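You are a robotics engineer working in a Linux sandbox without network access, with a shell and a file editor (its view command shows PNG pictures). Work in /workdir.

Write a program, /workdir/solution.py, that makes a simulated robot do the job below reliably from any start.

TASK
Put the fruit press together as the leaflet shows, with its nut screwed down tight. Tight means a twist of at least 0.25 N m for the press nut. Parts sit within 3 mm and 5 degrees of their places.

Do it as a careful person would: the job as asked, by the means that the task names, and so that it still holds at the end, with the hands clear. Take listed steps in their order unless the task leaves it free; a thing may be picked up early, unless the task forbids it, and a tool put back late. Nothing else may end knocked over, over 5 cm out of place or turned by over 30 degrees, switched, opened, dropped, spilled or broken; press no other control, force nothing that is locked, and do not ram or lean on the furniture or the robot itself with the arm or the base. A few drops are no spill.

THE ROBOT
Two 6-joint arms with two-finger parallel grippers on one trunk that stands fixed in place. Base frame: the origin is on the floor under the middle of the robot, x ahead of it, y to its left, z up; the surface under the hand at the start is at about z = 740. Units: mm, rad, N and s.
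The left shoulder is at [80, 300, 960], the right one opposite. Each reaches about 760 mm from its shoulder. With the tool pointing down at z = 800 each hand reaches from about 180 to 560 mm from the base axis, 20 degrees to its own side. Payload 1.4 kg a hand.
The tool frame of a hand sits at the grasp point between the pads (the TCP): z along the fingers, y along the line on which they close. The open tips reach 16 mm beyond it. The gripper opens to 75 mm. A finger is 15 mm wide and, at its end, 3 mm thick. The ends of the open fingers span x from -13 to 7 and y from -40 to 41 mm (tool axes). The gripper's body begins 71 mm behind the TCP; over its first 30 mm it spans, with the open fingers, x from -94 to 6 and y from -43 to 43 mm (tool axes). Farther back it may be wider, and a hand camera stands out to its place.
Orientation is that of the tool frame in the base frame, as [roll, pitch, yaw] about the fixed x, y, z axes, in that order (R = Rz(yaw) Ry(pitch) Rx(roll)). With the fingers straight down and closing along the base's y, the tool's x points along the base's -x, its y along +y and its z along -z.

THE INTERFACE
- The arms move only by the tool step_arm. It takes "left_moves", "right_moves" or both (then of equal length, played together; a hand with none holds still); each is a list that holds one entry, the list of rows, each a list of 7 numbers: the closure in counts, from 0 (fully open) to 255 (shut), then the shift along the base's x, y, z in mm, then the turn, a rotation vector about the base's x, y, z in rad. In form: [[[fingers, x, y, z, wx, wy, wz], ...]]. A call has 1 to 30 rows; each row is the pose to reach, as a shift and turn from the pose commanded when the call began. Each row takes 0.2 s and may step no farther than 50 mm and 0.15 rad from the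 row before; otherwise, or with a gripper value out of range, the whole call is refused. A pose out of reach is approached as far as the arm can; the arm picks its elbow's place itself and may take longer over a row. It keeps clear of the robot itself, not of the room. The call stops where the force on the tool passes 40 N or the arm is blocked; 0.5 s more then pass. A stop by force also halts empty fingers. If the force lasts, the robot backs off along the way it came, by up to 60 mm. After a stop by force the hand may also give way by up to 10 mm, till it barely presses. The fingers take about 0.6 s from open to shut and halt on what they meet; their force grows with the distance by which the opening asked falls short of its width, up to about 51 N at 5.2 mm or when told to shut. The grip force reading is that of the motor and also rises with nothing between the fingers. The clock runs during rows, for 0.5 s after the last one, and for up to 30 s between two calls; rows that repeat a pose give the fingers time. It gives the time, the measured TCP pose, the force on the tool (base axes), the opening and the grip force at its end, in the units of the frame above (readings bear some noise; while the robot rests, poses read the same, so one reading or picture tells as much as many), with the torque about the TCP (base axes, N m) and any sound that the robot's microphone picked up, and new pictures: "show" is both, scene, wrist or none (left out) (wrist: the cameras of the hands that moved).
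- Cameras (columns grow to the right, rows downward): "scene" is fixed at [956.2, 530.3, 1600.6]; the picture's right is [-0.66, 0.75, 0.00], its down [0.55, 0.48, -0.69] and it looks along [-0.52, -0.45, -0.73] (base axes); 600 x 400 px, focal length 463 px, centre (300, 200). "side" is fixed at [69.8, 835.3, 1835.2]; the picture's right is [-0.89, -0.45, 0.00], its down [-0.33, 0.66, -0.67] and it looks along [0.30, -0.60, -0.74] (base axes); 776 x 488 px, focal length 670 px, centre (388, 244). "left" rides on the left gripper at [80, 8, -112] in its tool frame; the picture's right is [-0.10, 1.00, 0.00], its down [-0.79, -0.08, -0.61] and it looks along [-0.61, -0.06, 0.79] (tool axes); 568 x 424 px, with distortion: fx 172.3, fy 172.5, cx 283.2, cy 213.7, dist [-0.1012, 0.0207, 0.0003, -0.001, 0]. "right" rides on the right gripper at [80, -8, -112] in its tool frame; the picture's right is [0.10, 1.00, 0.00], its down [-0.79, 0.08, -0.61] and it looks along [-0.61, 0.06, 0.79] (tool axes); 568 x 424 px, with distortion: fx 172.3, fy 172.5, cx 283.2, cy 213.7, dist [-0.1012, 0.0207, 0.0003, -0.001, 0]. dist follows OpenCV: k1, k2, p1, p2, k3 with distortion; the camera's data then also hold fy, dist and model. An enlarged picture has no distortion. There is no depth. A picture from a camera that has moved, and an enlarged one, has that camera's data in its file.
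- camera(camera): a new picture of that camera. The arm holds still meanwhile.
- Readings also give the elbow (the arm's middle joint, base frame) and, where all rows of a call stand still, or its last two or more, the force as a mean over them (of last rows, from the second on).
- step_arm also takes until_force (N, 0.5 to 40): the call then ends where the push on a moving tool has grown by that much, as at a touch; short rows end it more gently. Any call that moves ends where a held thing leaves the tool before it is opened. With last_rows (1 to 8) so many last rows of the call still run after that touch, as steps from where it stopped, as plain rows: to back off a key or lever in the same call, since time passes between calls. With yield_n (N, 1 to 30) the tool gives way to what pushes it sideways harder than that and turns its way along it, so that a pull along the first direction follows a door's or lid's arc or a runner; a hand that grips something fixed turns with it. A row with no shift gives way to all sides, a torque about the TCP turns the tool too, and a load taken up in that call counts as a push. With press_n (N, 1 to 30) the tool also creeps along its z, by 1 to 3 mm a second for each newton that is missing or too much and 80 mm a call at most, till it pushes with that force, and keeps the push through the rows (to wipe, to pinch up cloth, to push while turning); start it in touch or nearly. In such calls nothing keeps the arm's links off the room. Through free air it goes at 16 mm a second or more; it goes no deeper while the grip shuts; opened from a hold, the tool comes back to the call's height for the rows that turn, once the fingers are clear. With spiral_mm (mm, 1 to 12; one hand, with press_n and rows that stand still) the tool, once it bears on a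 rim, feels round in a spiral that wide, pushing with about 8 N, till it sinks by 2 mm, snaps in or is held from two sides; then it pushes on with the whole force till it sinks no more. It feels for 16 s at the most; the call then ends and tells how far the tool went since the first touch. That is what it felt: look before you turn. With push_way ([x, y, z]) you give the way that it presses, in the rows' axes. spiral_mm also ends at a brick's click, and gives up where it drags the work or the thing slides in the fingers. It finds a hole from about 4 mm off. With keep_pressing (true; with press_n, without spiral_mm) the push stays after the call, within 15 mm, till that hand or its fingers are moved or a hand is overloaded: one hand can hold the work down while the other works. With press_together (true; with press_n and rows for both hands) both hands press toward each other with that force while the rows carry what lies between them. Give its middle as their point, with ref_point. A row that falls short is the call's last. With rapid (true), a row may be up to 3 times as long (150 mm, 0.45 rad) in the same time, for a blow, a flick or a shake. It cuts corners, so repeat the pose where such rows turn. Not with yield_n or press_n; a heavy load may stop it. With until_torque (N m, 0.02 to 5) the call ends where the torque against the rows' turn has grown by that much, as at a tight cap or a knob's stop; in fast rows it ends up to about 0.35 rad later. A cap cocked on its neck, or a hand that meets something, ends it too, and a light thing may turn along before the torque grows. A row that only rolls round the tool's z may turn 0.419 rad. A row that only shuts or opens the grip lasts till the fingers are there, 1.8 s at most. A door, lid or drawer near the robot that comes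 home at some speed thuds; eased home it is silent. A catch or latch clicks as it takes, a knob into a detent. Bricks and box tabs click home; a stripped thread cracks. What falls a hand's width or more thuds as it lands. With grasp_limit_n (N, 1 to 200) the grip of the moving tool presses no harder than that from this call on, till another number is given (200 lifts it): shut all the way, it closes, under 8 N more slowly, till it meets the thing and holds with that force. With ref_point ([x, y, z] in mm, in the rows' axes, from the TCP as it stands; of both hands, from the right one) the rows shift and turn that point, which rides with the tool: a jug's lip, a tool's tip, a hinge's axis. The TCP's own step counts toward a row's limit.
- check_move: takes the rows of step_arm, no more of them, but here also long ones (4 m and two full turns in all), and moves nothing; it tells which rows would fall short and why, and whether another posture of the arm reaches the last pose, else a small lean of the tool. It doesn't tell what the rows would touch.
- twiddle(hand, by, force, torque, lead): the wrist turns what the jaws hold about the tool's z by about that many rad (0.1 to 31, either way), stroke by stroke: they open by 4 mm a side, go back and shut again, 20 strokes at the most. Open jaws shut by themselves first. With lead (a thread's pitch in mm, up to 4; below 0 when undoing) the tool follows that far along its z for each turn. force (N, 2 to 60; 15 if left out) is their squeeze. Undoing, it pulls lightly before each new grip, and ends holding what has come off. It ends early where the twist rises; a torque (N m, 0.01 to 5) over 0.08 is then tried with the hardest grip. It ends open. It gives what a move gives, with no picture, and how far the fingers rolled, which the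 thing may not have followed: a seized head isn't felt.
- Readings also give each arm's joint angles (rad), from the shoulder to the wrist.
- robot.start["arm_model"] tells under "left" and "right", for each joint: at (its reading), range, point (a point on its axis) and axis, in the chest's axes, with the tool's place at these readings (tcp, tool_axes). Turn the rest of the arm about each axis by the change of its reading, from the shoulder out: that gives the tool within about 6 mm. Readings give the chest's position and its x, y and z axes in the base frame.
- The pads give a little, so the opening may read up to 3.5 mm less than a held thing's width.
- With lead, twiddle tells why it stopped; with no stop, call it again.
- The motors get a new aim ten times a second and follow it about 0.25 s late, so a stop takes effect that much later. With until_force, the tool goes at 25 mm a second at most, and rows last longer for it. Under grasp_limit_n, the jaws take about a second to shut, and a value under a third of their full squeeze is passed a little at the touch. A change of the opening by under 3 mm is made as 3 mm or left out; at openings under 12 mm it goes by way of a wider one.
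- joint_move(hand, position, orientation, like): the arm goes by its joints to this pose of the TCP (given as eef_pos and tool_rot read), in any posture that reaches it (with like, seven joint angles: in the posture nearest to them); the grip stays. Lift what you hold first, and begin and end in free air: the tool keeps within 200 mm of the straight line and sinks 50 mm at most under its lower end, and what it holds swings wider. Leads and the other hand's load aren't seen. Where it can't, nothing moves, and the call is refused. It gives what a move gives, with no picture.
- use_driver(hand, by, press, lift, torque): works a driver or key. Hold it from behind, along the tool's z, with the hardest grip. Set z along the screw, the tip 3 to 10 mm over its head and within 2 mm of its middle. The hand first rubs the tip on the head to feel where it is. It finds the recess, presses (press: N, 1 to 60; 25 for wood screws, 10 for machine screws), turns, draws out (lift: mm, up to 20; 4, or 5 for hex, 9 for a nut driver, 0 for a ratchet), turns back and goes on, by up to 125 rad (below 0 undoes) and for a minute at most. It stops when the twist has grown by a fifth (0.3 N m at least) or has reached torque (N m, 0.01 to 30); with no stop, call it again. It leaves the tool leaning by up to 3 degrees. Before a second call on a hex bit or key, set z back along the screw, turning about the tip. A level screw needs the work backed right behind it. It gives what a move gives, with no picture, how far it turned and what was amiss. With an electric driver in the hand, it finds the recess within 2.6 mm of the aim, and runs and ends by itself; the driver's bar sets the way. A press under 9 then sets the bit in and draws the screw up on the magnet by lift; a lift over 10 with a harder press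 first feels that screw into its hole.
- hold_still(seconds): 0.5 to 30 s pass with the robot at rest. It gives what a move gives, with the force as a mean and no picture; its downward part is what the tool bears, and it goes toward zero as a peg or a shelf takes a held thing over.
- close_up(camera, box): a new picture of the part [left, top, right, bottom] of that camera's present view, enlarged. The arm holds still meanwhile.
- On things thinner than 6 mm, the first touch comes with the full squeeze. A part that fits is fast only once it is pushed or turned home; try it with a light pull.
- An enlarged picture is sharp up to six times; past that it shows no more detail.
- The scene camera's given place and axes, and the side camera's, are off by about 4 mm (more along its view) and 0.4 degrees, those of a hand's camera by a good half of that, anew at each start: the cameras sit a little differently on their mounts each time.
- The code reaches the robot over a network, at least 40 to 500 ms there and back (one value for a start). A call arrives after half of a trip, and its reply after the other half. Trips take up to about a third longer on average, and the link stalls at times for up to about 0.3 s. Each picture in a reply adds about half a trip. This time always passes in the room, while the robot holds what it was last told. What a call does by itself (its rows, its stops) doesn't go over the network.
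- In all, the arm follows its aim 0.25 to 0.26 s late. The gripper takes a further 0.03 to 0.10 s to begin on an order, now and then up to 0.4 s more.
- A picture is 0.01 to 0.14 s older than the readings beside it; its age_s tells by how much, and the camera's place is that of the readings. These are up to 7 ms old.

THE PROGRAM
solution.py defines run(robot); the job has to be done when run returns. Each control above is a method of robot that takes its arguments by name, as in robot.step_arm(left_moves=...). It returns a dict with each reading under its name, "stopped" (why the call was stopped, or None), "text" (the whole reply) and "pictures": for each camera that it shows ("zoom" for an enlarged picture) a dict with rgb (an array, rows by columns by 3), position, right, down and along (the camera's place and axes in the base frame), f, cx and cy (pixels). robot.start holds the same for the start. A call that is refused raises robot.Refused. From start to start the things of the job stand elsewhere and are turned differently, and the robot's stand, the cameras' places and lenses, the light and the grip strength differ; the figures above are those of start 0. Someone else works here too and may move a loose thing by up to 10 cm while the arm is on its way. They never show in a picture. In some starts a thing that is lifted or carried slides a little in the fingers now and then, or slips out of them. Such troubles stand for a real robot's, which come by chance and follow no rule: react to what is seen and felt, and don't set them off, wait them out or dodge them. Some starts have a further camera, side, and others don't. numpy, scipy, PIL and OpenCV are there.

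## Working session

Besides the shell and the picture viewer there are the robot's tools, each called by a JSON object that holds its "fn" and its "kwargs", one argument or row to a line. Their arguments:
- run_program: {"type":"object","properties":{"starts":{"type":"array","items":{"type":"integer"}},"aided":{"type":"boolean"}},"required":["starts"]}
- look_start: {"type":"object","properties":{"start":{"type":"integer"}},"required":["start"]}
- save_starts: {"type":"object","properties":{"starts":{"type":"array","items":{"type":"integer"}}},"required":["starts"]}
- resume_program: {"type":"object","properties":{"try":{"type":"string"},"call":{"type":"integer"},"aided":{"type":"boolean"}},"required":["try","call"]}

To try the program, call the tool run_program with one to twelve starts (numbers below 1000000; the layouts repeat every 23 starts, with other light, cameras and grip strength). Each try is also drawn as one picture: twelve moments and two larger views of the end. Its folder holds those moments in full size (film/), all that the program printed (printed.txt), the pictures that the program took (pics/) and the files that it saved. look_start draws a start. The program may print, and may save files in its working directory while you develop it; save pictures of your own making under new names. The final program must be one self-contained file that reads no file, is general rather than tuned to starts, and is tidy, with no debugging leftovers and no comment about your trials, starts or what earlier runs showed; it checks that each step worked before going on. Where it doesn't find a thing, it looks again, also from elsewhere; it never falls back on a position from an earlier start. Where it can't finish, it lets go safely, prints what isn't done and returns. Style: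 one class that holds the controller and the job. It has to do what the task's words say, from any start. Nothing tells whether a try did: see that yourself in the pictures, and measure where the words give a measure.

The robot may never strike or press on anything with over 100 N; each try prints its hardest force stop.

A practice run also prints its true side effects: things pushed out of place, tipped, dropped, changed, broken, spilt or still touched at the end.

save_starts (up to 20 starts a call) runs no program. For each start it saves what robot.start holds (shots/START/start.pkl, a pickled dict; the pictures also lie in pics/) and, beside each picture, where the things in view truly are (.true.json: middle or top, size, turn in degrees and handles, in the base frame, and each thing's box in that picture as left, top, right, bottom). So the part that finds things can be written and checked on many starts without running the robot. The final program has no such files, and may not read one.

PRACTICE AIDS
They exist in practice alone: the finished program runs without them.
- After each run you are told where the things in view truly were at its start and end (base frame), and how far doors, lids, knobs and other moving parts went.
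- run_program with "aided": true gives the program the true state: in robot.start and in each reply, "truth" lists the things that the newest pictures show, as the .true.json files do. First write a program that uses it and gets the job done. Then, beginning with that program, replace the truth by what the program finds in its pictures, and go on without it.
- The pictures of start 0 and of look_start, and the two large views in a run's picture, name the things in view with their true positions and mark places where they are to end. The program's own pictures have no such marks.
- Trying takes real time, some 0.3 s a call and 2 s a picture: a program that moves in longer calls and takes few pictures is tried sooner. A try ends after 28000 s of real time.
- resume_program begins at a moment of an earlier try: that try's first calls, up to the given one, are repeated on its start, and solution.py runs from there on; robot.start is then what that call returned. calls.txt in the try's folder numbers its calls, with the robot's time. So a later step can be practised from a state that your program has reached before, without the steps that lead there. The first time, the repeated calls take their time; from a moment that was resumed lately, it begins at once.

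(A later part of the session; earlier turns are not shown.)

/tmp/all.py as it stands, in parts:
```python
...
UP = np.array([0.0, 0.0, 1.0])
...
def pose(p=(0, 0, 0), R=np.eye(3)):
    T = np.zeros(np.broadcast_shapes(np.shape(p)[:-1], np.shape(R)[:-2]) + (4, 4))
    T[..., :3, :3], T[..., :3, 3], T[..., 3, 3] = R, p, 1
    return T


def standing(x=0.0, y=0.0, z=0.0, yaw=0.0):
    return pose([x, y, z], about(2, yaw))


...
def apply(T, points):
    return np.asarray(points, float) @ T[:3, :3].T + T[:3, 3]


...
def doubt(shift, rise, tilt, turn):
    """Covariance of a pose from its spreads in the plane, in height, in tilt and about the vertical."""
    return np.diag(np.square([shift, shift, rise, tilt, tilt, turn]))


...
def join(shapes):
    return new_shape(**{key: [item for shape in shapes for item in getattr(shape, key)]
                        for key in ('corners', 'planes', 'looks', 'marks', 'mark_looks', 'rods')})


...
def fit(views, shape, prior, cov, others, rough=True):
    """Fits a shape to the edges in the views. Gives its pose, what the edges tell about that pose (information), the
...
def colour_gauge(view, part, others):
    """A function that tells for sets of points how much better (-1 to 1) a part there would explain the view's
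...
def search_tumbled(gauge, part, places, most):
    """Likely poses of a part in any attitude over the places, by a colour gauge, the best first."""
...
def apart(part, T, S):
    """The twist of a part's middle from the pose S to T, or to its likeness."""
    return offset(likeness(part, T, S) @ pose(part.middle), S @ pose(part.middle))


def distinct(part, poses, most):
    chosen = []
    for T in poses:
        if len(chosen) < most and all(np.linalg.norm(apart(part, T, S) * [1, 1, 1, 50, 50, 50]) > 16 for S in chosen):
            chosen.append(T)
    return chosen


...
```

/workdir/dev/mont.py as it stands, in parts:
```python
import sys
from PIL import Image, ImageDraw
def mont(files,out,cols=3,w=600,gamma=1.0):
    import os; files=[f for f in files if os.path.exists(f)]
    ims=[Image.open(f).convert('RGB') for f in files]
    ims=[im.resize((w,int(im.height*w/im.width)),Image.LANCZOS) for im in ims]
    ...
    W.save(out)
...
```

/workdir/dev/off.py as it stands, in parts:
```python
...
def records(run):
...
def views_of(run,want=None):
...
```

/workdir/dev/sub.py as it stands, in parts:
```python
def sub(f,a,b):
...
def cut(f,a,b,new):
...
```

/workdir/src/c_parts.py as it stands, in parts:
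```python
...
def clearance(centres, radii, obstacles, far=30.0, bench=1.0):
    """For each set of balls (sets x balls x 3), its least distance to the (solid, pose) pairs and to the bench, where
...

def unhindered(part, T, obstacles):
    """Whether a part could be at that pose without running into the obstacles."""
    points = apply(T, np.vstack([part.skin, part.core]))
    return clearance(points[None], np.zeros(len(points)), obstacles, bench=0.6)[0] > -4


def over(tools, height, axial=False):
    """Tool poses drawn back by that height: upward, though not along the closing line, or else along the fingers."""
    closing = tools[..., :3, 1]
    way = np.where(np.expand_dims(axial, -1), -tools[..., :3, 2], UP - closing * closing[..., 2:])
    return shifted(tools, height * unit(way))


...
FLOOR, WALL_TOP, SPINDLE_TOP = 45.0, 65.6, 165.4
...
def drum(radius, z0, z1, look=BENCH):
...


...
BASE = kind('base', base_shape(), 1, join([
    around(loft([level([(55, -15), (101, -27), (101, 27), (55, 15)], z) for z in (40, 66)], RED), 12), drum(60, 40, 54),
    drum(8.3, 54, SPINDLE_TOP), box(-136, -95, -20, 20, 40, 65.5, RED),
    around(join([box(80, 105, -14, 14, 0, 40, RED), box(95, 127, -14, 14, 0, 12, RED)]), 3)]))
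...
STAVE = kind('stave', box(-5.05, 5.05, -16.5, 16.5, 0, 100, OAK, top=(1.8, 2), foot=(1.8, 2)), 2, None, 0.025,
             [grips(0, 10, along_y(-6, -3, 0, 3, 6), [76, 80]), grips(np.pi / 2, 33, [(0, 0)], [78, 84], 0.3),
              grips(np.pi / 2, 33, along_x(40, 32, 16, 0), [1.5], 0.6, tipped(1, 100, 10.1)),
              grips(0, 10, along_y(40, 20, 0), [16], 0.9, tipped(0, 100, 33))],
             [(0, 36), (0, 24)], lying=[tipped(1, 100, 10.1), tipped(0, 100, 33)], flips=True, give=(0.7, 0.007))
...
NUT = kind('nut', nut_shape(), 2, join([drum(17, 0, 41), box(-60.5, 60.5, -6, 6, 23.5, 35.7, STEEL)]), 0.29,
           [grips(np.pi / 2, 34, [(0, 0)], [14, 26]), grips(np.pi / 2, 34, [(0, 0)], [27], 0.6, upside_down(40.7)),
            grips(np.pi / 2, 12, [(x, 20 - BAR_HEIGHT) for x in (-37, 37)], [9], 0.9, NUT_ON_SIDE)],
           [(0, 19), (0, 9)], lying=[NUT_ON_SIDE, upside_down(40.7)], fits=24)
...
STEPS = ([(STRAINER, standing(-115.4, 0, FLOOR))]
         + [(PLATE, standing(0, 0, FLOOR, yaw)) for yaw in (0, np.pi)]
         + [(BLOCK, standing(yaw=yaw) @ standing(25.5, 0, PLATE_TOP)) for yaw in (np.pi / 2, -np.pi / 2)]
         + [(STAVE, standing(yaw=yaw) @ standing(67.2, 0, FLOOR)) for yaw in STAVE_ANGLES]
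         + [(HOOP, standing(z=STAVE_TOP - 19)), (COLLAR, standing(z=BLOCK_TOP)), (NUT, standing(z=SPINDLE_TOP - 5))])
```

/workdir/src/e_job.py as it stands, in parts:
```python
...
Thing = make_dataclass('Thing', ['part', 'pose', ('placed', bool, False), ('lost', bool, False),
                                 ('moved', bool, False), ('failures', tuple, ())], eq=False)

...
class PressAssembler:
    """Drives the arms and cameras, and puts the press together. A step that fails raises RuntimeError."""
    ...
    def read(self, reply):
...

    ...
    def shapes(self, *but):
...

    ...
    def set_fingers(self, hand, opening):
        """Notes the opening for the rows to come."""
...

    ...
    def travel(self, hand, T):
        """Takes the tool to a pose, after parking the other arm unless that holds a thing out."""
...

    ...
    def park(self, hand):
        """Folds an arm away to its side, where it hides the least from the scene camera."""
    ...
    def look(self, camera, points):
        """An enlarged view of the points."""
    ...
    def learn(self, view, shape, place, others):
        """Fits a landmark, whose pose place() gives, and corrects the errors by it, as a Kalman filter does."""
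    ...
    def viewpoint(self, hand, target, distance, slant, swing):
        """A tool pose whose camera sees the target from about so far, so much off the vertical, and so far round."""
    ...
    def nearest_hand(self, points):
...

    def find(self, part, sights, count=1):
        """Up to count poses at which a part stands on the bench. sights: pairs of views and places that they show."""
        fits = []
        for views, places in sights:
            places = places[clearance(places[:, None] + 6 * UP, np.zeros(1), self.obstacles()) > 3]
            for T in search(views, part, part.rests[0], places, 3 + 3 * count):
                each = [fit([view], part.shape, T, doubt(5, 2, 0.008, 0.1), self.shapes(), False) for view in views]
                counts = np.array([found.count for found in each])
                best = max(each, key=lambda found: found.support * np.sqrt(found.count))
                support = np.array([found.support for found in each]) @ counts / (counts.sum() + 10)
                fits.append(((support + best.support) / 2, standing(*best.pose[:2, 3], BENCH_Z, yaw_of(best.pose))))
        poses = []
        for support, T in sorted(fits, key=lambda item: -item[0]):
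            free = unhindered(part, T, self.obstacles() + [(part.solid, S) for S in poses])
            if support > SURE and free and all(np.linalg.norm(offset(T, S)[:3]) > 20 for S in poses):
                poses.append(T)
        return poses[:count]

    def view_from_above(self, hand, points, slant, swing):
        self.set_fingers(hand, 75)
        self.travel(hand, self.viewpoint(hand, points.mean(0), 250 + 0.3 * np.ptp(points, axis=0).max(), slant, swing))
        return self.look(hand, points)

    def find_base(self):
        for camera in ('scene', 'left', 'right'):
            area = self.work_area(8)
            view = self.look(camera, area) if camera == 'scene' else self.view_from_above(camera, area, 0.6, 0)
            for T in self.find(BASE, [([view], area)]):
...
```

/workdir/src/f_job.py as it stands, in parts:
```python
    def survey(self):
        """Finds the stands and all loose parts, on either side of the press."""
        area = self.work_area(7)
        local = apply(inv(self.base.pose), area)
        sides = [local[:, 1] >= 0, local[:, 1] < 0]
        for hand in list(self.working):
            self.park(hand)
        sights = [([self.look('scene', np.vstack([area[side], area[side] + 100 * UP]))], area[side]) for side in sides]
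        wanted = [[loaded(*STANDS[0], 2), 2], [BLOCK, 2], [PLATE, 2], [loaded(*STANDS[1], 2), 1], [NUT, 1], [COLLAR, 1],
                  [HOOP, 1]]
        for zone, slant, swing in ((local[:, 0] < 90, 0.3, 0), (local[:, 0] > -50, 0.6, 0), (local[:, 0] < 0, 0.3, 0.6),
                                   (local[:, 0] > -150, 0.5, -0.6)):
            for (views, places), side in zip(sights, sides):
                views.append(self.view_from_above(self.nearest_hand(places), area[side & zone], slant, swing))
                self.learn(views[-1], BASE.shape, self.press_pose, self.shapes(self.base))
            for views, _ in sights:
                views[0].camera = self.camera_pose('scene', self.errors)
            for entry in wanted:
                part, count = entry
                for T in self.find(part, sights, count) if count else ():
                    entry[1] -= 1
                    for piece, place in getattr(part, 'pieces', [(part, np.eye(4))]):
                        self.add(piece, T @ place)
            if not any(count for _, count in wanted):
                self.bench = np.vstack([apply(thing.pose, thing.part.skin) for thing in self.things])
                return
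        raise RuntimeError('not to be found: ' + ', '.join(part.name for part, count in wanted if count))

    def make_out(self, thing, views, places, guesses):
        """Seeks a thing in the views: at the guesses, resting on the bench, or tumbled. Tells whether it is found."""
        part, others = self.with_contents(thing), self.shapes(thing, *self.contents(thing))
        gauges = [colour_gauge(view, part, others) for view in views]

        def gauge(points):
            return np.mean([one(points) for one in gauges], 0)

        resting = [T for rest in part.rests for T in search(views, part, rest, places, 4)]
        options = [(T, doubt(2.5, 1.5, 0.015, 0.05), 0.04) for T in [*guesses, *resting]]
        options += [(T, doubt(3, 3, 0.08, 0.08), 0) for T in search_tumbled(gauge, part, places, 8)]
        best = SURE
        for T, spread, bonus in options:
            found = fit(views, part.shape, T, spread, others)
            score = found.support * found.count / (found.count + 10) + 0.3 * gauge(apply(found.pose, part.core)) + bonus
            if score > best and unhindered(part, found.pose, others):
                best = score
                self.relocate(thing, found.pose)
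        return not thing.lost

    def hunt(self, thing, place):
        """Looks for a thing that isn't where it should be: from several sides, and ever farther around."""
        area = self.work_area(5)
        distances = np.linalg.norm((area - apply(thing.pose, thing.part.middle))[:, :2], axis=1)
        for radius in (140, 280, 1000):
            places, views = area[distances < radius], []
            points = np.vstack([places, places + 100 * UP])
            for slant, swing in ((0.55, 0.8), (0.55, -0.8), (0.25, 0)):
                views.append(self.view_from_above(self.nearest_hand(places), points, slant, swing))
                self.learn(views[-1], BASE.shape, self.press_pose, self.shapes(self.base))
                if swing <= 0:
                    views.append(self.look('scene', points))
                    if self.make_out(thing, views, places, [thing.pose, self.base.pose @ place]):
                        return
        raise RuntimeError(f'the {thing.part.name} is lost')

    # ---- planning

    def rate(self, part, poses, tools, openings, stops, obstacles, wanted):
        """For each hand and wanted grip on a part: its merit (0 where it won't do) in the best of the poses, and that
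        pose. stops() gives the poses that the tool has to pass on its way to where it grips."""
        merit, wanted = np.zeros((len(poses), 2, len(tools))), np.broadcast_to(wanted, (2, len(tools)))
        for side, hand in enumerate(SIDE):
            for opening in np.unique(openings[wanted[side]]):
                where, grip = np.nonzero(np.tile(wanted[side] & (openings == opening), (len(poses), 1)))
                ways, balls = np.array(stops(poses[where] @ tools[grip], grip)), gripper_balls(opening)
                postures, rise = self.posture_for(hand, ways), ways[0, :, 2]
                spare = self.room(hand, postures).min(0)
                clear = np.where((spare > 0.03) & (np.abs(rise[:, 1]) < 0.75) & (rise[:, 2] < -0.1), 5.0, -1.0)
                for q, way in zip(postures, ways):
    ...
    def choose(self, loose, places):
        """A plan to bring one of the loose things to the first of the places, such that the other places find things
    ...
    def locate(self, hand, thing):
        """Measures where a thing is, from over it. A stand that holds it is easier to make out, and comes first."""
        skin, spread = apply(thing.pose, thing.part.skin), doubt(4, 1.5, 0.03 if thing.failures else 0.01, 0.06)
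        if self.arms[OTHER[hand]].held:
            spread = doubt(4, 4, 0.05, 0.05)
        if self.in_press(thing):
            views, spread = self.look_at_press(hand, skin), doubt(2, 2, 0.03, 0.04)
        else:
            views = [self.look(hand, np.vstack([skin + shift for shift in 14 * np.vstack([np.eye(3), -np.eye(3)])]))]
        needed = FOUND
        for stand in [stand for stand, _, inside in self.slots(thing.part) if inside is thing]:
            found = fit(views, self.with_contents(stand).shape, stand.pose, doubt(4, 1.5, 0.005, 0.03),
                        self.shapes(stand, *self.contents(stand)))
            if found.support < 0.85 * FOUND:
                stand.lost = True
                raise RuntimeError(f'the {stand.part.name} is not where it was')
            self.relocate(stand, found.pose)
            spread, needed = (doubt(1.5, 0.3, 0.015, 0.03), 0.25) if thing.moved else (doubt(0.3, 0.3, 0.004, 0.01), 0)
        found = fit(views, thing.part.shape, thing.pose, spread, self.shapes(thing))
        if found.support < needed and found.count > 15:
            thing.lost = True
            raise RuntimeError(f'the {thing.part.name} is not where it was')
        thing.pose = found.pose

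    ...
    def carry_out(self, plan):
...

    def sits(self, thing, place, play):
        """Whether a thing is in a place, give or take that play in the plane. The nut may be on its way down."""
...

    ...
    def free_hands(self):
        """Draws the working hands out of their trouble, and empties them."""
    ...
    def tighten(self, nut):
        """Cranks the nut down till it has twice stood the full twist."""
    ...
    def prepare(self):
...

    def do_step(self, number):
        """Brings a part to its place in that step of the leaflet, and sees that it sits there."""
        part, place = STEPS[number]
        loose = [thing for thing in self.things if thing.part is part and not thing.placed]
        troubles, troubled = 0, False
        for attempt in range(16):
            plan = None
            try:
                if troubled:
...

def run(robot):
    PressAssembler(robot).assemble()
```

```bash
cd /workdir; grep -c make_out runs/02[6-8]_*/log.txt | grep -v ":0"; grep -h "make_out" runs/02[7-8]_*/log.txt | cut -c1-200 | head -70
```

```text
runs/026_start7/log.txt:1
runs/027_start25/log.txt:11
runs/027_start28/log.txt:8
runs/027_start33/log.txt:30
runs/027_start35/log.txt:6
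runs/027_start36/log.txt:21
runs/027_start37/log.txt:44
runs/027_start38/log.txt:13
runs/028_start34/log.txt:2
runs/028_start51/log.txt:2
runs/028_start56/log.txt:1
runs/028_start59/log.txt:3
runs/028_start60/log.txt:1
runs/028_start61/log.txt:1
 164.8   255    make_out half plate (v21 v22 v23) False [586.2 -31.2 740.0 y8.4 t14.8] truth [([479.0, -181.0, 761.0], 62.0, 0), ([458.0, -289.0, 761.0], -107.0, 0)]
 170.1   267    make_out half plate (v21 v22 v23 v24 v25) False [586.2 -31.2 740.0 y8.4 t14.8] truth [([479.0, -181.0, 761.0], 62.0, 0), ([458.0, -289.0, 761.0], -107.0, 0)]
 181.8   288    make_out half plate (v26 v27 v28) True [508.6 -193.7 740.6 y152.4 t0.8] truth [([479.0, -181.0, 761.0], 62.0, 0), ([458.0, -289.0, 761.0], -107.0, 0)]
 280.1   428    make_out half plate (v37 v38 v39) True [434.5 -239.9 741.4 y-110.9 t0.8] truth [([600.0, -1.0, 806.0], -90.0, 0), ([421.0, -269.0, 761.0], 159.0, 0)]
 348.7   522    make_out block (v46 v47 v48) True [720.9 -179.2 739.2 y78.2 t0.8] truth [([717.0, -181.0, 773.0], -101.0, 0), ([652.0, -320.0, 773.0], -112.0, 0)]
 400.0   588    make_out block (v55 v56 v57) True [655.4 -318.5 739.4 y68.2 t0.7] truth [([571.0, 25.0, 840.0], -89.0, 0), ([652.0, -320.0, 773.0], -112.0, 0)]
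 431.2   619    make_out block (v59 v60 v61) True [661.3 -105.3 779.9 y28.2 t90.2] truth [([571.0, 25.0, 840.0], -89.0, 0), ([674.0, -136.0, 780.0], -152.0, 90)]
 448.8   641    make_out block (v62 v63 v64) True [661.3 -105.0 779.6 y27.8 t89.9] truth [([571.0, 25.0, 840.0], -89.0, 0), ([674.0, -136.0, 780.0], -152.0, 90)]
 467.6   661    make_out block (v65 v66 v67) True [661.3 -104.9 779.7 y28.0 t90.0] truth [([571.0, 25.0, 840.0], -89.0, 0), ([674.0, -136.0, 780.0], -152.0, 90)]
 486.4   682    make_out block (v68 v69 v70) True [661.3 -104.7 779.6 y27.9 t90.0] truth [([571.0, 25.0, 840.0], -89.0, 0), ([674.0, -136.0, 780.0], -152.0, 90)]
 503.8   702    make_out block (v71 v72 v73) True [661.3 -104.7 779.6 y28.0 t90.1] truth [([571.0, 25.0, 840.0], -89.0, 0), ([674.0, -136.0, 780.0], -152.0, 90)]
 178.7   308    make_out half plate (v26 v27 v28) True [431.4 161.8 739.9 y74.9 t0.2] truth [([444.0, 190.0, 761.0], -15.0, 0), ([460.0, 389.0, 806.0], -45.0, 0)]
 213.2   352    make_out half plate (v30 v31 v32) False [406.2 280.3 740.0 y-169.8 t12.2] truth [([534.0, 110.0, 767.0], 163.0, 90), ([460.0, 389.0, 806.0], -45.0, 0)]
 220.4   365    make_out half plate (v30 v31 v32 v33 v34) False [406.2 280.3 740.0 y-169.8 t12.2] truth [([534.0, 110.0, 767.0], 163.0, 90), ([460.0, 389.0, 806.0], -45.0, 0)]
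 233.9   385    make_out half plate (v35 v36 v37) True [523.9 90.3 736.7 y-98.0 t89.6] truth [([534.0, 110.0, 767.0], 163.0, 90), ([460.0, 389.0, 806.0], -45.0, 0)]
 253.9   416    make_out half plate (v38 v39 v40) True [524.7 90.0 737.2 y-109.9 t89.5] truth [([534.0, 110.0, 767.0], 163.0, 90), ([460.0, 389.0, 806.0], -45.0, 0)]
 272.3   445    make_out half plate (v41 v42 v43) True [524.4 89.9 737.2 y-104.7 t89.6] truth [([534.0, 110.0, 767.0], 163.0, 90), ([460.0, 389.0, 806.0], -45.0, 0)]
 290.7   472    make_out half plate (v44 v45 v46) True [524.5 89.9 737.3 y-112.8 t89.6] truth [([534.0, 110.0, 767.0], 163.0, 90), ([460.0, 389.0, 806.0], -45.0, 0)]
 309.4   496    make_out half plate (v47 v48 v49) True [524.9 90.6 736.0 y-98.6 t89.7] truth [([534.0, 110.0, 767.0], 163.0, 90), ([460.0, 389.0, 806.0], -45.0, 0)]
 131.9   208    make_out strainer (v16 v17 v18) True [324.3 -27.7 741.8 y66.4 t89.2] truth []
 182.6   270    make_out strainer (v20 v21 v22) True [343.5 -3.7 742.1 y18.1 t90.9] truth []
 351.1   499    make_out half plate (v33 v34 v35) True [534.9 -31.6 798.0 y-20.3 t21.5] truth [([557.0, -44.0, 826.0], -106.0, 22), ([400.0, -408.0, 761.0], -70.0, 0)]
 447.1   606    make_out half plate (v43 v44 v45) True [368.7 -420.4 740.2 y19.9 t0.6] truth [([549.0, -48.0, 806.0], -90.0, 0), ([399.0, -408.0, 761.0], -70.0, 0)]
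 500.6   662    make_out half plate (v49 v50 v51) True [410.7 -421.5 740.5 y149.9 t0.5] truth [([549.0, -48.0, 806.0], -90.0, 0), ([388.0, -405.0, 761.0], 60.0, 0)]
 977.5  1384    make_out stave (v104 v105 v106) False [515.9 15.1 740.0 y90.1 t8.6] truth [([554.0, -64.0, 885.0], 159.0, 90)]
 985.5  1400    make_out stave (v104 v105 v106 v107 v108) False [515.9 15.1 740.0 y90.1 t8.6] truth [([554.0, -64.0, 885.0], 159.0, 90)]
1000.4  1427    make_out stave (v109 v110 v111) False [516.0 15.0 740.0 y90.1 t8.6] truth [([554.0, -64.0, 885.0], 159.0, 90)]
1011.2  1452    make_out stave (v109 v110 v111 v112 v113) False [516.0 15.0 740.0 y90.1 t8.6] truth [([554.0, -64.0, 885.0], 159.0, 90)]
1039.2  1492    make_out stave (v114 v115 v116) False [516.0 15.1 740.0 y90.1 t8.6] truth [([554.0, -64.0, 885.0], 159.0, 90)]
1052.2  1522    make_out stave (v114 v115 v116 v117 v118) True [520.6 67.7 757.3 y49.3 t89.7] truth [([554.0, -64.0, 885.0], 159.0, 90)]
1174.0  1731    make_out rack (v135 v136 v137) True [506.2 189.5 740.3 y81.4 t0.1] truth []
1224.0  1788    make_out stave (v141 v142 v143) True [452.1 -29.9 786.0 y161.9 t0.1] truth [([554.0, -64.0, 885.0], 159.0, 90)]
1250.1  1815    make_out stave (v144 v145 v146) False [520.6 67.7 757.3 y49.3 t89.7] truth [([554.0, -64.0, 885.0], 159.0, 90)]
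1258.1  1833    make_out stave (v144 v145 v146 v147 v148) False [520.6 67.7 757.3 y49.3 t89.7] truth [([554.0, -64.0, 885.0], 159.0, 90)]
1273.1  1856    make_out stave (v149 v150 v151) False [520.7 67.7 757.3 y49.3 t89.7] truth [([554.0, -64.0, 885.0], 159.0, 90)]
1283.5  1879    make_out stave (v149 v150 v151 v152 v153) False [520.7 67.7 757.3 y49.3 t89.7] truth [([554.0, -64.0, 885.0], 159.0, 90)]
1312.1  1919    make_out stave (v154 v155 v156) False [520.7 67.8 757.3 y49.3 t89.7] truth [([554.0, -64.0, 885.0], 159.0, 90)]
1323.6  1948    make_out stave (v154 v155 v156 v157 v158) True [521.0 64.3 757.3 y48.4 t89.6] truth [([554.0, -64.0, 885.0], 159.0, 90)]
1357.9  1993    make_out stave (v159 v160 v161) False [521.1 64.3 757.3 y48.4 t89.6] truth [([554.0, -64.0, 885.0], 159.0, 90)]
1366.1  2008    make_out stave (v159 v160 v161 v162 v163) False [521.0 64.3 757.3 y48.4 t89.6] truth [([554.0, -64.0, 885.0], 159.0, 90)]
1381.2  2028    make_out stave (v164 v165 v166) False [521.1 64.3 757.3 y48.3 t89.6] truth [([554.0, -64.0, 885.0], 159.0, 90)]
1391.8  2049    make_out stave (v164 v165 v166 v167 v168) False [521.1 64.3 757.3 y48.3 t89.6] truth [([554.0, -64.0, 885.0], 159.0, 90)]
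1419.4  2088    make_out stave (v169 v170 v171) False [521.2 64.4 757.3 y48.3 t89.6] truth [([554.0, -64.0, 885.0], 159.0, 90)]
1431.7  2114    make_out stave (v169 v170 v171 v172 v173) True [475.1 93.1 743.9 y-70.9 t90.3] truth [([554.0, -64.0, 885.0], 159.0, 90)]
1463.9  2147    make_out stave (v174 v175 v176) True [477.1 90.8 743.9 y-28.4 t90.4] truth [([554.0, -64.0, 885.0], 159.0, 90)]
1479.9  2167    make_out stave (v177 v178 v179) True [477.3 90.8 743.8 y-23.4 t90.5] truth [([554.0, -64.0, 885.0], 159.0, 90)]
1495.8  2190    make_out stave (v180 v181 v182) True [477.4 90.6 743.8 y-21.1 t90.6] truth [([554.0, -64.0, 885.0], 159.0, 90)]
1512.1  2214    make_out stave (v183 v184 v185) True [477.7 90.7 743.4 y-20.7 t90.7] truth [([554.0, -64.0, 885.0], 159.0, 90)]
1577.7  2296    make_out collar (v192 v193 v194) True [414.3 73.0 740.4 y-0.0 t0.1] truth [([418.0, 73.0, 748.0], -98.0, 0)]
 173.8   290    make_out half plate (v21 v22 v23) True [717.1 -158.4 759.3 y168.3 t0.9] truth [([688.0, -148.0, 761.0], -101.0, 180), ([394.0, -399.0, 761.0], -118.0, 0)]
 194.6   319    make_out half plate (v25 v26 v27) True [716.4 -158.4 759.2 y168.6 t0.5] truth [([688.0, -148.0, 761.0], -101.0, 180), ([394.0, -399.0, 761.0], -118.0, 0)]
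 215.0   346    make_out half plate (v29 v30 v31) True [716.2 -158.4 759.1 y168.5 t0.4] truth [([688.0, -148.0, 761.0], -101.0, 180), ([394.0, -399.0, 761.0], -118.0, 0)]
 235.3   372    make_out half plate (v33 v34 v35) True [715.9 -158.3 759.1 y169.0 t0.3] truth [([688.0, -148.0, 761.0], -101.0, 180), ([394.0, -399.0, 761.0], -118.0, 0)]
 255.9   403    make_out half plate (v37 v38 v39) True [715.8 -158.3 759.1 y168.9 t0.4] truth [([688.0, -148.0, 761.0], -101.0, 180), ([394.0, -399.0, 761.0], -118.0, 0)]
 277.5   436    make_out half plate (v41 v42 v43) True [715.8 -158.1 759.1 y169.0 t0.4] truth [([688.0, -148.0, 761.0], -101.0, 180), ([394.0, -399.0, 761.0], -118.0, 0)]
 140.9   225    make_out strainer (v16 v17 v18) True [409.2 -46.3 816.7 y-69.2 t126.7] truth []
 159.3   253    make_out strainer (v20 v21 v22) True [387.1 -69.0 805.4 y-11.6 t68.0] truth []
 196.4   298    make_out strainer (v24 v25 v26) True [387.3 -69.3 805.3 y169.1 t68.0] truth []
 233.4   340    make_out strainer (v28 v29 v30) True [387.4 -69.4 805.3 y-10.4 t68.0] truth []
 268.1   382    make_out strainer (v32 v33 v34) True [407.7 -42.0 801.5 y114.8 t79.3] truth []
 339.8   474    make_out half plate (v38 v39 v40) True [557.3 -38.9 806.5 y11.9 t0.2] truth [([584.0, -32.0, 828.0], -78.0, 0), ([403.0, -336.0, 761.0], -74.0, 0)]
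 411.1   561    make_out half plate (v48 v49 v50) True [376.6 -346.2 740.1 y16.1 t0.5] truth [([550.0, -50.0, 806.0], -90.0, 0), ([403.0, -336.0, 761.0], -74.0, 0)]
 451.8   603    make_out half plate (v52 v53 v54) True [343.0 -297.6 740.4 y22.6 t0.6] truth [([550.0, -50.0, 806.0], -90.0, 0), ([369.0, -284.0, 761.0], -67.0, 0)]
 569.5   736    make_out block (v68 v69 v70) True [629.7 -210.1 739.6 y53.0 t1.2] truth [([627.0, -209.0, 773.0], -127.0, 0), ([519.0, -25.0, 840.0], -90.0, 0)]
 633.0   813    make_out rack (v77 v78 v79) True [519.6 193.4 740.4 y86.5 t0.1] truth []
1008.8  1440    make_out stave (v129 v130 v131) True [458.0 -29.7 785.8 y162.0 t0.1] truth []
1058.0  1515    make_out stave (v133 v134 v135) True [384.1 63.9 745.0 y-169.4 t89.8] truth [([358.0, 108.0, 745.0], 29.0, 90)]
1143.1  1674    make_out hoop (v142 v143 v144) True [740.2 265.3 740.7 y-5.4 t0.8] truth [([738.0, 265.0, 751.0], -64.0, 0)]
1244.1  1820    make_out nut (v156 v157 v158) False [558.2 70.5 740.0 y-50.9 t5.0] truth []
1252.6  1835    make_out nut (v156 v157 v158 v159 v160) False [558.2 70.5 740.0 y-50.9 t5.0] truth []
```

```bash
cd /workdir; cat > /tmp/au.py <<'X'
exec(open('/workdir/dev/off.py').read())
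def job_from(st):
    class R: start=pickle.load(open('/workdir/shots/0/start.pkl','rb')); Refused=KeyError
    job=PressAssembler(R); job.errors, job.cov, job.mounts = st['errors'], st['cov'], st['mounts']
    job.things=[Thing(globals()[n],T,p) for n,T,p in st['things']]; job.base=job.things[0]; job.bench=st['bench']
    return job
def cases(run):
    for r in records(run):
        if r[0]=='make_out':
            _,i,vs,places,guesses,st,lost=r
            job=job_from(st)
            for t,l in zip(job.things,lost): t.lost=l
            yield job,job.things[i],vs,places,guesses
def load(run,vs):
    V=views_of(run,[n for n,_ in vs])
    for n,c in vs: V[n].camera=c
    return [V[n] for n,_ in vs]
if __name__=='__main__':
  for run in sorted(os.path.basename(os.path.dirname(f)) for f in glob.glob('/workdir/runs/02[78]_*/rec.pkl')):
    k=0
    for job,thing,vs,places,guesses in cases(run):
        if len(vs)!=3 or len(places)>3000 or np.linalg.norm(places.mean(0)-job.base.pose[:3,3])>110 or sum(t.placed for t in job.things)<4: continue
        k+=1
        if k>3: break
        views=load(run,vs); out=[]
        for part,place in STEPS[:15]:
            T=job.base.pose@place; own=[t for t in job.things if t.part is part and t.placed and job.sits(t,place,8)]
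            if not own and part is not STAVE: continue
            others=job.shapes(*own)
            f=fit(views,part.shape,own[0].pose if own else T,doubt(1.5,1,0.015,0.02),others)
            g=np.mean([colour_gauge(v,part,others)(apply(f.pose,part.core)) for v in views])
            out.append('%s%s %.2f/%d/%.1f'%('' if own else '!',part.name[:3],f.support,f.count,g))
        print(run,[n for n,_ in vs],' '.join(out),flush=True)
X
cp /tmp/au.py dev/au.py; time python dev/au.py
```

```text
027_start25 [59, 60, 61] str 0.80/181/-0.1 hal 0.77/414/0.4 hal 0.74/501/0.6 blo 0.74/285/0.2 !sta 0.11/184/-0.5 !sta 0.18/267/-0.7 !sta 0.26/105/-0.2 !sta 0.20/278/-0.8 !sta 0.28/262/-0.3 !sta 0.14/104/-0.3 !sta 0.22/150/-0.5 !sta 0.29/261/-0.3 !sta 0.31/260/-0.5 !sta 0.29/240/-0.2
027_start33 [104, 105, 106] str 0.75/173/-0.2 hal 0.64/117/0.0 hal 0.73/261/0.2 blo 0.68/303/0.1 blo 0.53/283/-0.1 sta 0.57/189/0.2 sta 0.38/180/0.2 sta 0.62/240/0.2 sta 0.35/144/0.2 sta 0.77/143/0.3 !sta 0.29/201/-0.2 !sta 0.25/232/-0.2 !sta 0.41/181/-0.2 !sta 0.22/240/-0.3 !sta 0.24/262/-0.3
027_start33 [141, 142, 143] str 0.73/180/-0.1 hal 0.51/40/-0.0 hal 0.57/201/0.2 blo 0.60/333/-0.1 blo 0.52/287/-0.2 sta 0.62/156/0.2 sta 0.56/151/0.2 sta 0.65/168/0.2 sta 0.52/159/0.3 sta 0.62/156/0.3 sta 0.77/170/0.3 sta 0.56/203/0.3 sta 0.71/226/0.4 !sta 0.70/205/0.4 !sta 0.30/186/-0.2
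027_start33 [144, 145, 146] str 0.71/103/-0.2 hal 0.50/68/-0.0 hal 0.68/98/0.1 blo 0.72/220/0.0 blo 0.54/280/-0.1 sta 0.55/195/0.2 sta 0.39/151/0.2 sta 0.59/181/0.2 sta 0.37/128/0.2 sta 0.72/94/0.2 sta 0.63/223/0.2 sta 0.70/182/0.3 sta 0.76/182/0.3 sta 0.74/197/0.3 !sta 0.26/144/-0.2
027_start36 [129, 130, 131] hal 0.65/26/0.0 hal 0.62/249/0.2 blo 0.69/343/-0.0 blo 0.74/272/-0.0 sta 0.65/166/0.2 sta 0.62/142/0.2 sta 0.71/174/0.3 sta 0.64/171/0.3 sta 0.67/137/0.3 sta 0.78/197/0.2 sta 0.62/213/0.3 sta 0.71/253/0.2 !sta 0.63/223/0.4 !sta 0.23/235/-0.2
027_start36 [133, 134, 135] hal 0.54/60/0.0 hal 0.67/222/0.2 blo 0.77/269/-0.0 blo 0.72/271/0.0 sta 0.60/165/0.2 sta 0.61/137/0.2 sta 0.68/155/0.3 sta 0.71/142/0.3 sta 0.66/145/0.3 sta 0.76/184/0.2 sta 0.72/187/0.3 sta 0.72/258/0.2 sta 0.70/199/0.4 !sta 0.24/222/-0.2
027_start37 [53, 54, 55] str 0.67/55/-0.2 hal 0.61/300/0.1 hal 0.74/312/0.3 blo 0.60/361/0.1 blo 0.72/275/0.2 !sta 0.44/248/0.3 !sta 0.27/193/-0.2 !sta 0.25/256/-0.1 !sta 0.26/191/-0.3 !sta 0.20/122/-0.4 !sta 0.18/251/-0.3 !sta 0.20/231/-0.5 !sta 0.19/141/-0.4 !sta 0.14/175/-0.3 !sta 0.17/164/-0.4
027_start37 [58, 59, 60] str 0.67/55/-0.1 hal 0.61/296/0.1 hal 0.74/312/0.3 blo 0.63/373/0.1 blo 0.71/277/0.2 !sta 0.39/232/0.3 !sta 0.26/200/-0.2 !sta 0.23/248/-0.1 !sta 0.26/183/-0.3 !sta 0.21/134/-0.3 !sta 0.18/281/-0.3 !sta 0.18/233/-0.4 !sta 0.20/133/-0.4 !sta 0.20/224/-0.3 !sta 0.17/189/-0.4
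027_start37 [70, 71, 72] str 0.76/140/-0.3 hal 0.79/195/0.1 hal 0.77/355/0.3 blo 0.75/325/0.1 blo 0.74/280/0.1 sta 0.63/238/0.2 !sta 0.76/183/0.3 !sta 0.31/183/-0.2 !sta 0.36/224/0.1 !sta 0.11/233/-0.3 !sta 0.21/227/-0.3 !sta 0.33/223/-0.3 !sta 0.29/185/-0.3 !sta 0.27/235/-0.3 !sta 0.18/210/-0.4
028_start34 [82, 83, 84] str 0.71/178/-0.1 hal 0.45/89/0.0 hal 0.60/339/0.4 blo 0.76/290/-0.1 blo 0.70/340/-0.0 sta 0.76/102/0.2 sta 0.73/186/0.3 sta 0.78/129/0.3 sta 0.76/226/0.2 sta 0.64/229/0.3 sta 0.67/112/0.3 sta 0.71/150/0.5 !sta 0.61/212/0.3 !sta 0.36/232/-0.0 !sta 0.28/238/-0.1
028_start34 [95, 96, 97] str 0.74/174/-0.0 hal 0.35/41/0.0 hal 0.40/184/0.2 blo 0.74/270/-0.1 blo 0.69/315/-0.1 sta 0.69/61/0.3 sta 0.69/131/0.3 sta 0.78/86/0.2 sta 0.78/176/0.2 sta 0.72/186/0.2 sta 0.66/129/0.2 sta 0.71/155/0.3 sta 0.55/236/0.3 sta 0.62/231/0.4 !sta 0.63/198/0.2
028_start51 [60, 61, 62] str 0.67/117/-0.2 hal 0.66/194/0.1 hal 0.71/356/0.3 blo 0.78/322/-0.0 blo 0.66/371/0.1 sta 0.80/188/0.4 sta 0.67/210/0.4 sta 0.69/211/0.4 !sta 0.73/236/0.5 !sta 0.43/269/-0.1 !sta 0.14/181/-0.4 !sta 0.28/297/-0.5 !sta 0.15/266/-0.2 !sta 0.23/297/-0.4 !sta 0.19/258/-0.2
028_start51 [93, 94, 95] str 0.71/194/-0.1 hal 0.46/47/0.0 hal 0.36/182/0.3 blo 0.78/267/-0.1 blo 0.65/341/-0.1 sta 0.72/79/0.3 sta 0.66/142/0.3 sta 0.77/107/0.3 sta 0.77/166/0.3 sta 0.77/155/0.3 sta 0.64/176/0.2 sta 0.72/188/0.3 sta 0.60/253/0.3 sta 0.66/214/0.4 !sta 0.59/226/0.2
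028_start60 [47, 48, 49] str 0.66/77/-0.3 hal 0.63/286/0.1 hal 0.77/309/0.3 blo 0.67/388/0.0 blo 0.75/310/0.0 !sta 0.66/230/0.3 !sta 0.28/207/-0.2 !sta 0.25/229/-0.1 !sta 0.29/183/-0.3 !sta 0.19/169/-0.4 !sta 0.25/267/-0.3 !sta 0.30/289/-0.5 !sta 0.22/134/-0.4 !sta 0.27/244/-0.4 !sta 0.19/185/-0.4
real	1m19.373s
user	1m17.699s
sys	0m0.779s
```

```bash
cd /workdir; cat > /tmp/mo.py <<'X'
exec(open('/workdir/dev/au.py').read().split("if __name__")[0])
run='027_start33'
for job,thing,vs,places,guesses in cases(run):
    if vs[0][0] not in (104,109): continue
    views=load(run,vs); part=STAVE; others=job.shapes(thing)
    gauges=[colour_gauge(v,part,others) for v in views]
    gauge=lambda p: np.mean([g(p) for g in gauges],0)
    print([n for n,_ in vs])
    for yaw in (159,69):
      for rest in part.lying:
        T=standing(554,-64,0,np.radians(yaw))@rest; T[2,3]+=885-apply(T,part.middle)[2]
        f=fit(views,part.shape,T,doubt(3,3,.08,.08),others)
        print('  truth',yaw,P(f.pose),apply(f.pose,part.middle),'%.2f %d g %.2f'%(f.support,f.count,gauge(apply(f.pose,part.core))),unhindered(part,f.pose,others))
    for T in search_tumbled(gauge,part,places,8):
        f=fit(views,part.shape,T,doubt(3,3,.08,.08),others)
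        print('  ',apply(T,part.middle),'g %.2f'%gauge(apply(T,part.core)),P(f.pose),'%.2f %d g %.2f'%(f.support,f.count,gauge(apply(f.pose,part.core))),unhindered(part,f.pose,others))
    if vs[0][0]==104 and len(vs)==5:
        for v in views: cv2.imwrite('/tmp/mo%d.png'%v.number,v.raw[...,::-1])
X
python /tmp/mo.py; python dev/mont.py pics/m024.png 3 520 0.7 /tmp/mo10[4-8].png
```

```text
[104, 105, 106]
  truth 159 [600.6 -82.0 878.3 y13.4 t95.2] [553.25 -66.75 873.79] 0.26 259 g 0.04 False
  truth 159 [541.1 -113.7 884.7 y159.5 t90.5] [558.55 -66.9  884.29] 0.38 197 g 0.04 False
  truth 69 [532.5 -110.7 879.5 y-20.8 t90.1] [549.89 -63.82 879.47] 0.55 261 g 0.06 False
  truth 69 [509.4 -40.7 883.7 y65.7 t91.2] [554.89 -61.38 882.61] 0.22 185 g 0.02 False
   [521.62 -59.85 868.51] g 0.25 [475.1 -58.8 854.2 y-93.3 t86.9] 0.41 195 g 0.04 False
   [520.17 -60.2  870.8 ] g 0.22 [476.1 -56.9 850.4 y-95.4 t69.5] 0.29 220 g 0.10 False
   [522.05 -60.38 859.91] g 0.22 [576.0 -60.0 858.2 y94.5 t92.8] 0.41 152 g 0.13 False
   [537.67 -62.68 873.11] g 0.22 [583.2 -63.0 876.0 y95.9 t104.6] 0.31 171 g 0.12 False
   [533.47 -71.31 873.45] g 0.20 [536.9 -115.2 847.3 y18.5 t69.5] 0.35 155 g 0.09 False
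   [524.01 -57.45 871.62] g 0.20 [478.9 -74.0 855.8 y-51.4 t86.5] 0.27 114 g 0.06 False
   [521.33 -38.17 862.11] g 0.19 [503.3 -0.8 825.0 y13.6 t60.9] 0.33 145 g 0.04 False
   [547.08 -70.02 899.24] g 0.19 [564.8 -97.0 935.3 y-139.7 t139.2] 0.28 116 g -0.05 False
[104, 105, 106, 107, 108]
  truth 159 [598.6 -85.1 878.2 y-1.1 t95.3] [551.77 -68.05 873.61] 0.24 391 g 0.04 False
  truth 159 [535.2 -115.0 875.6 y166.5 t98.6] [546.99 -67.02 868.14] 0.37 338 g 0.08 False
  truth 69 [532.5 -110.7 879.6 y-21.1 t90.1] [549.91 -63.8  879.51] 0.57 443 g 0.06 False
  truth 69 [517.6 -40.8 883.5 y65.6 t85.7] [562.98 -61.37 887.28] 0.28 266 g 0.02 False
   [526.51 -59.95 876.2 ] g 0.22 [476.0 -56.1 865.9 y66.1 t82.3] 0.30 454 g 0.12 False
   [527.35 -36.28 861.72] g 0.20 [510.2 -0.5 832.1 y-169.1 t64.9] 0.31 269 g 0.02 False
   [548.46 -72.37 898.6 ] g 0.19 [575.4 -96.3 932.5 y-135.7 t135.9] 0.28 161 g 0.11 False
   [522.82 -59.22 863.17] g 0.19 [571.8 -52.6 880.2 y-96.1 t120.0] 0.28 277 g 0.12 False
   [533.6  -62.94 868.4 ] g 0.19 [487.9 -61.0 850.9 y-95.4 t78.3] 0.34 286 g 0.04 False
   [509.74 -47.62 865.6 ] g 0.18 [556.2 -28.4 892.1 y-30.0 t122.2] 0.30 344 g 0.09 False
   [544.93 -48.09 876.64] g 0.18 [594.7 -37.4 883.8 y64.9 t110.6] 0.34 283 g 0.02 False
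   [531.36  -8.11 847.84] g 0.18 [558.0 2.8 885.2 y-117.8 t162.2] 0.55 267 g 0.01 False
[109, 110, 111]
  truth 159 [597.5 -85.6 877.6 y-6.6 t95.0] [550.88 -68.04 873.28] 0.31 277 g 0.06 False
  truth 159 [538.1 -114.5 881.4 y158.5 t89.7] [556.47 -67.98 881.68] 0.46 255 g 0.09 False
  truth 69 [534.2 -111.0 881.3 y-24.7 t90.7] [551.41 -64.04 880.67] 0.59 272 g 0.08 False
  truth 69 [507.1 -44.5 883.6 y73.3 t94.9] [554.91 -58.51 879.41] 0.27 242 g 0.00 False
   [522.27 -61.11 867.03] g 0.24 [569.6 -67.2 882.6 y-84.1 t114.5] 0.37 214 g 0.08 False
   [494.34 -59.69 852.36] g 0.23 [534.1 -56.2 884.0 y-84.9 t128.9] 0.40 230 g 0.16 False
   [530.26 -25.36 855.64] g 0.23 [513.5 17.6 834.5 y43.0 t69.4] 0.49 191 g 0.13 False
   [531.23 -26.9  859.89] g 0.22 [540.0 -70.6 877.7 y168.6 t122.0] 0.47 175 g 0.14 False
   [528.02 -55.14 871.78] g 0.22 [481.9 -66.6 856.2 y135.1 t77.2] 0.28 156 g 0.13 False
   [520.15 -60.04 869.98] g 0.22 [474.8 -48.7 857.4 y-12.9 t72.9] 0.33 238 g 0.14 False
   [532.28 -23.83 856.53] g 0.21 [532.3 12.7 823.5 y-156.4 t55.2] 0.49 185 g 0.10 False
   [533.61 -23.15 863.72] g 0.21 [535.3 22.6 843.7 y10.0 t75.8] 0.36 226 g 0.08 False
[109, 110, 111, 112, 113]
  truth 159 [595.6 -81.3 873.9 y-63.8 t94.0] [548.93 -63.6  870.41] 0.29 451 g 0.06 False
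  truth 159 [538.4 -114.5 881.3 y158.5 t89.3] [556.71 -68.01 881.89] 0.46 439 g 0.09 False
  truth 69 [533.5 -110.8 880.7 y-23.2 t90.4] [551.18 -64.02 880.39] 0.59 471 g 0.08 False
  truth 69 [503.9 -45.0 881.3 y83.4 t87.0] [553.54 -50.76 883.96] 0.22 448 g -0.09 False
   [527.21 -58.76 866.79] g 0.24 [576.1 -62.5 876.5 y97.1 t107.4] 0.37 284 g 0.10 False
   [517.29 -54.19 871.74] g 0.23 [479.5 -49.0 853.9 y17.8 t71.0] 0.34 382 g 0.16 False
   [520.43 -65.2  874.24] g 0.23 [567.8 -78.7 887.6 y84.1 t120.1] 0.39 393 g 0.12 False
   [519.06 -51.5  877.28] g 0.22 [575.7 -58.1 880.0 y80.6 t100.4] 0.36 316 g 0.14 False
   [517.45 -51.65 869.63] g 0.22 [558.1 -42.7 900.4 y-87.7 t135.5] 0.27 377 g 0.04 False
   [497.73 -52.43 857.89] g 0.22 [540.4 -55.9 878.9 y68.1 t122.8] 0.44 282 g 0.16 False
   [514.62 -62.06 862.11] g 0.22 [566.8 -71.6 884.3 y92.6 t117.0] 0.37 390 g 0.09 False
   [495.36 -53.9  856.3 ] g 0.22 [454.6 -53.8 817.2 y-110.7 t51.0] 0.45 284 g 0.15 False
```

View /workdir/pics/m024.png

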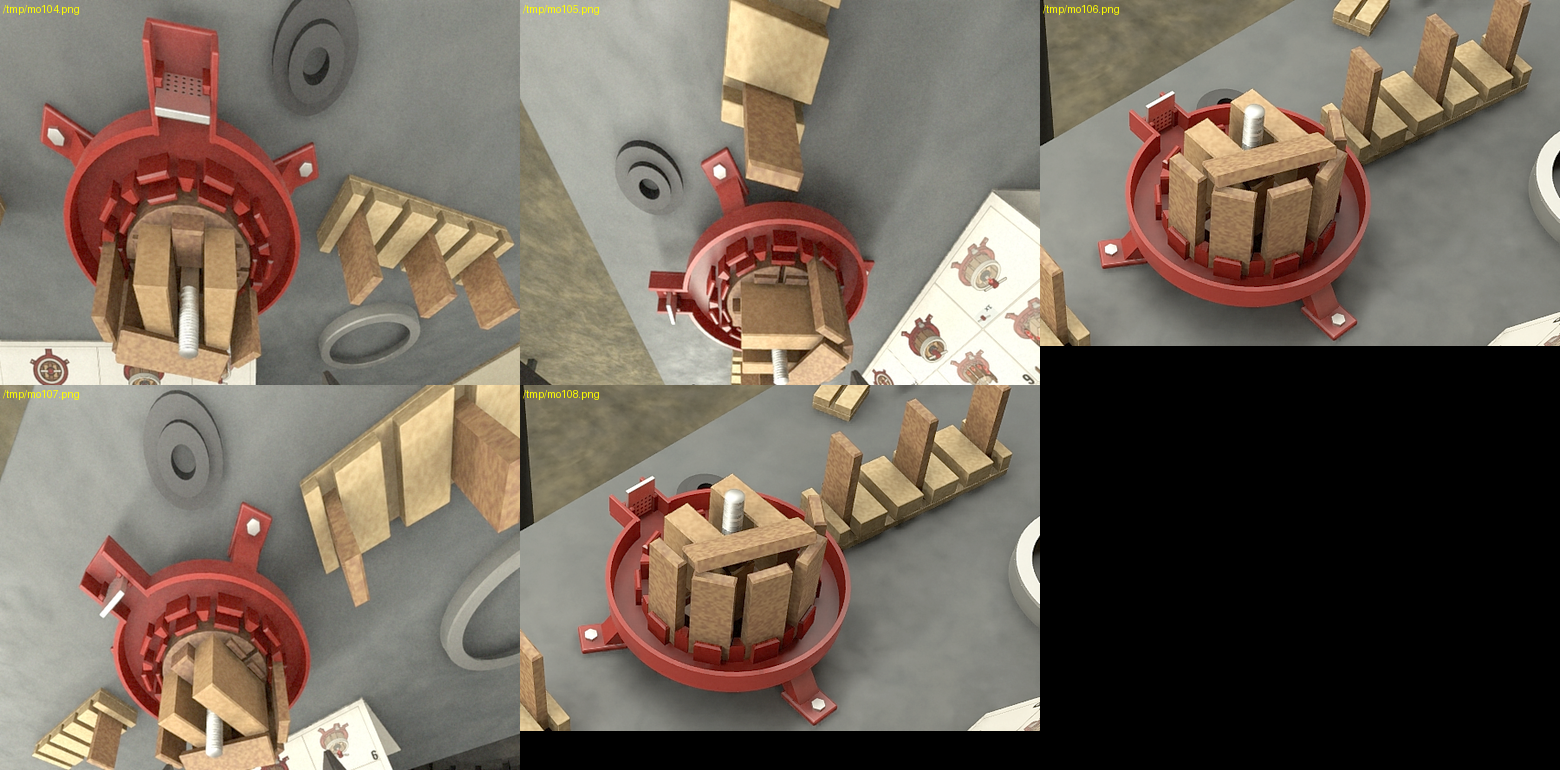

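```bash
cd /workdir; cat > /tmp/ed.py <<'X'
exec(open('/workdir/dev/sub.py').read())
cut('src/c_parts.py', 'def unhindered(', 'def over(', '''def may_rest(part, T, obstacles):
    """Whether a part at that pose touches the bench or an obstacle without running into any."""
    points = apply(T, np.vstack([part.skin, part.core]))
    return -4 < clearance(points[None], np.zeros(len(points)), obstacles, bench=0.6)[0] < 7


''')
sub('src/e_job.py', 'free = unhindered(', 'free = may_rest(')
sub('src/e_job.py', "('failures', tuple, ())], eq=False)", "('failures', tuple, ()), ('refuted', tuple, ())], eq=False)")
sub('src/e_job.py', '''    def view_from_above(self, hand, points, slant, swing):
        self.set_fingers(hand, 75)
        self.travel(hand, self.viewpoint(hand, points.mean(0), 250 + 0.3 * np.ptp(points, axis=0).max(), slant, swing))
        return self.look(hand, points)
''', '''    def view_from_above(self, hand, points, slant, swing):
        """A hand's view of the points, set right by the base where that shows in it."""
        self.set_fingers(hand, 75)
        self.travel(hand, self.viewpoint(hand, points.mean(0), 250 + 0.3 * np.ptp(points, axis=0).max(), slant, swing))
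        view = self.look(hand, points)
        if self.base:
            self.learn(view, BASE.shape, self.press_pose, self.shapes(self.base))
        return view
''')
sub('src/f_job.py', '''area[side & zone], slant, swing))
                self.learn(views[-1], BASE.shape, self.press_pose, self.shapes(self.base))
''', '''area[side & zone], slant, swing))
''')
sub('src/f_job.py', '''points, slant, swing))
                self.learn(views[-1], BASE.shape, self.press_pose, self.shapes(self.base))
''', '''points, slant, swing))
''')
sub('src/f_job.py', '''            if score > best and unhindered(part, found.pose, others):
''', '''            score -= 0.15 * sum(len(distinct(part, [found.pose, S], 2)) == 1 for S in thing.refuted)
            if score > best and may_rest(part, found.pose, others):
''')
sub('src/f_job.py', "points = np.vstack([places, places + 100 * UP])", "points = np.vstack([places, places + 140 * UP])")
sub('src/f_job.py', '''        raise RuntimeError(f'the {thing.part.name} is lost')
''', '''        raise RuntimeError(f'the {thing.part.name} is lost')

    def audit(self):
        """Looks the press over from two sides. A part that has left its place counts as loose again."""
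        points = apply(self.base.pose, drum(105, 0, SPINDLE_TOP).corners[0])
        views = [self.view_from_above(self.nearest_hand(points), points, 0.55, swing) for swing in (0.8, -0.8)]
        views.append(self.look('scene', points))
        for thing in [thing for thing in self.things if thing.placed]:
            part, others = thing.part, self.shapes(thing)
            found = fit(views, part.shape, thing.pose, doubt(1.5, 1, 0.015, 0.02), others)
            colour = np.mean([colour_gauge(view, part, others)(apply(found.pose, part.core)) for view in views])
            if found.count > 80 and (found.support + max(colour, 0) < 0.5
                                     or np.linalg.norm(apart(part, found.pose, thing.pose)[:3]) > 4.5):
                thing.placed, thing.lost = False, True
''')
sub('src/f_job.py', '''            thing.lost = True
            raise RuntimeError(f'the {thing.part.name} is not where it was')
''', '''            thing.lost, thing.refuted = True, (*thing.refuted, thing.pose)
            raise RuntimeError(f'the {thing.part.name} is not where it was')
''')
cut('src/f_job.py', '    def do_step(self, number):', 'def run(robot):', '''    def open_steps(self):
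        return [(part, place) for part, place in STEPS
                if not any(thing.placed and thing.part is part and self.sits(thing, place, 8) for thing in self.things)]

    def do_step(self):
        """Brings a part to its place in the first open step of the leaflet, and sees that it sits there."""
        troubles, troubled = 0, False
        for attempt in range(20):
            plan = None
            try:
                if troubled:
                    self.free_hands()
                    if any(thing.placed for thing in self.things):
                        self.audit()
                troubled = False
                part, place = self.open_steps()[0]
                for thing in self.things:
                    if thing.lost:
                        self.hunt(thing, place)
                loose = [thing for thing in self.things if thing.part is part and not thing.placed]
                for thing in loose:
                    if self.sits(thing, place, min(2.2 + 0.2 * attempt, 3)):
                        if part is NUT:
                            self.tighten(thing)
                        thing.placed = True
                        return
                plan = self.choose(loose, [place for other, place in self.open_steps() if other is part])
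                self.carry_out(plan)
            except self.troubles as trouble:
                troubles, troubled = troubles + 1, True
                if troubles > 8:
                    raise
                print(f'{trouble}; trying again')
            if plan and (troubled or plan.final):
                plan.thing.failures += (plan,)
        raise RuntimeError('a part does not stay in its place')

    def assemble(self):
        """Does the job as far as it can, tells what is left undone, and clears the hands away."""
        try:
            self.prepare()
            for _ in range(2 * len(STEPS)):
                if self.open_steps():
                    self.do_step()
        except self.troubles as trouble:
            print(trouble)
        undone = ', '.join(dict.fromkeys(part.name for part, _ in self.open_steps()))
        print(f'not done: {undone}' if undone else 'the press is put together and its nut is tight')
        for _ in range(3):
            with suppress(*self.troubles):
                if undone:
                    self.free_hands()
                for hand in list(self.working):
                    self.park(hand)
                return


''')
X
python /tmp/ed.py; grep -n "stand.lost\|\.lost" src/*.py | wc -l
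```

```text
16
```

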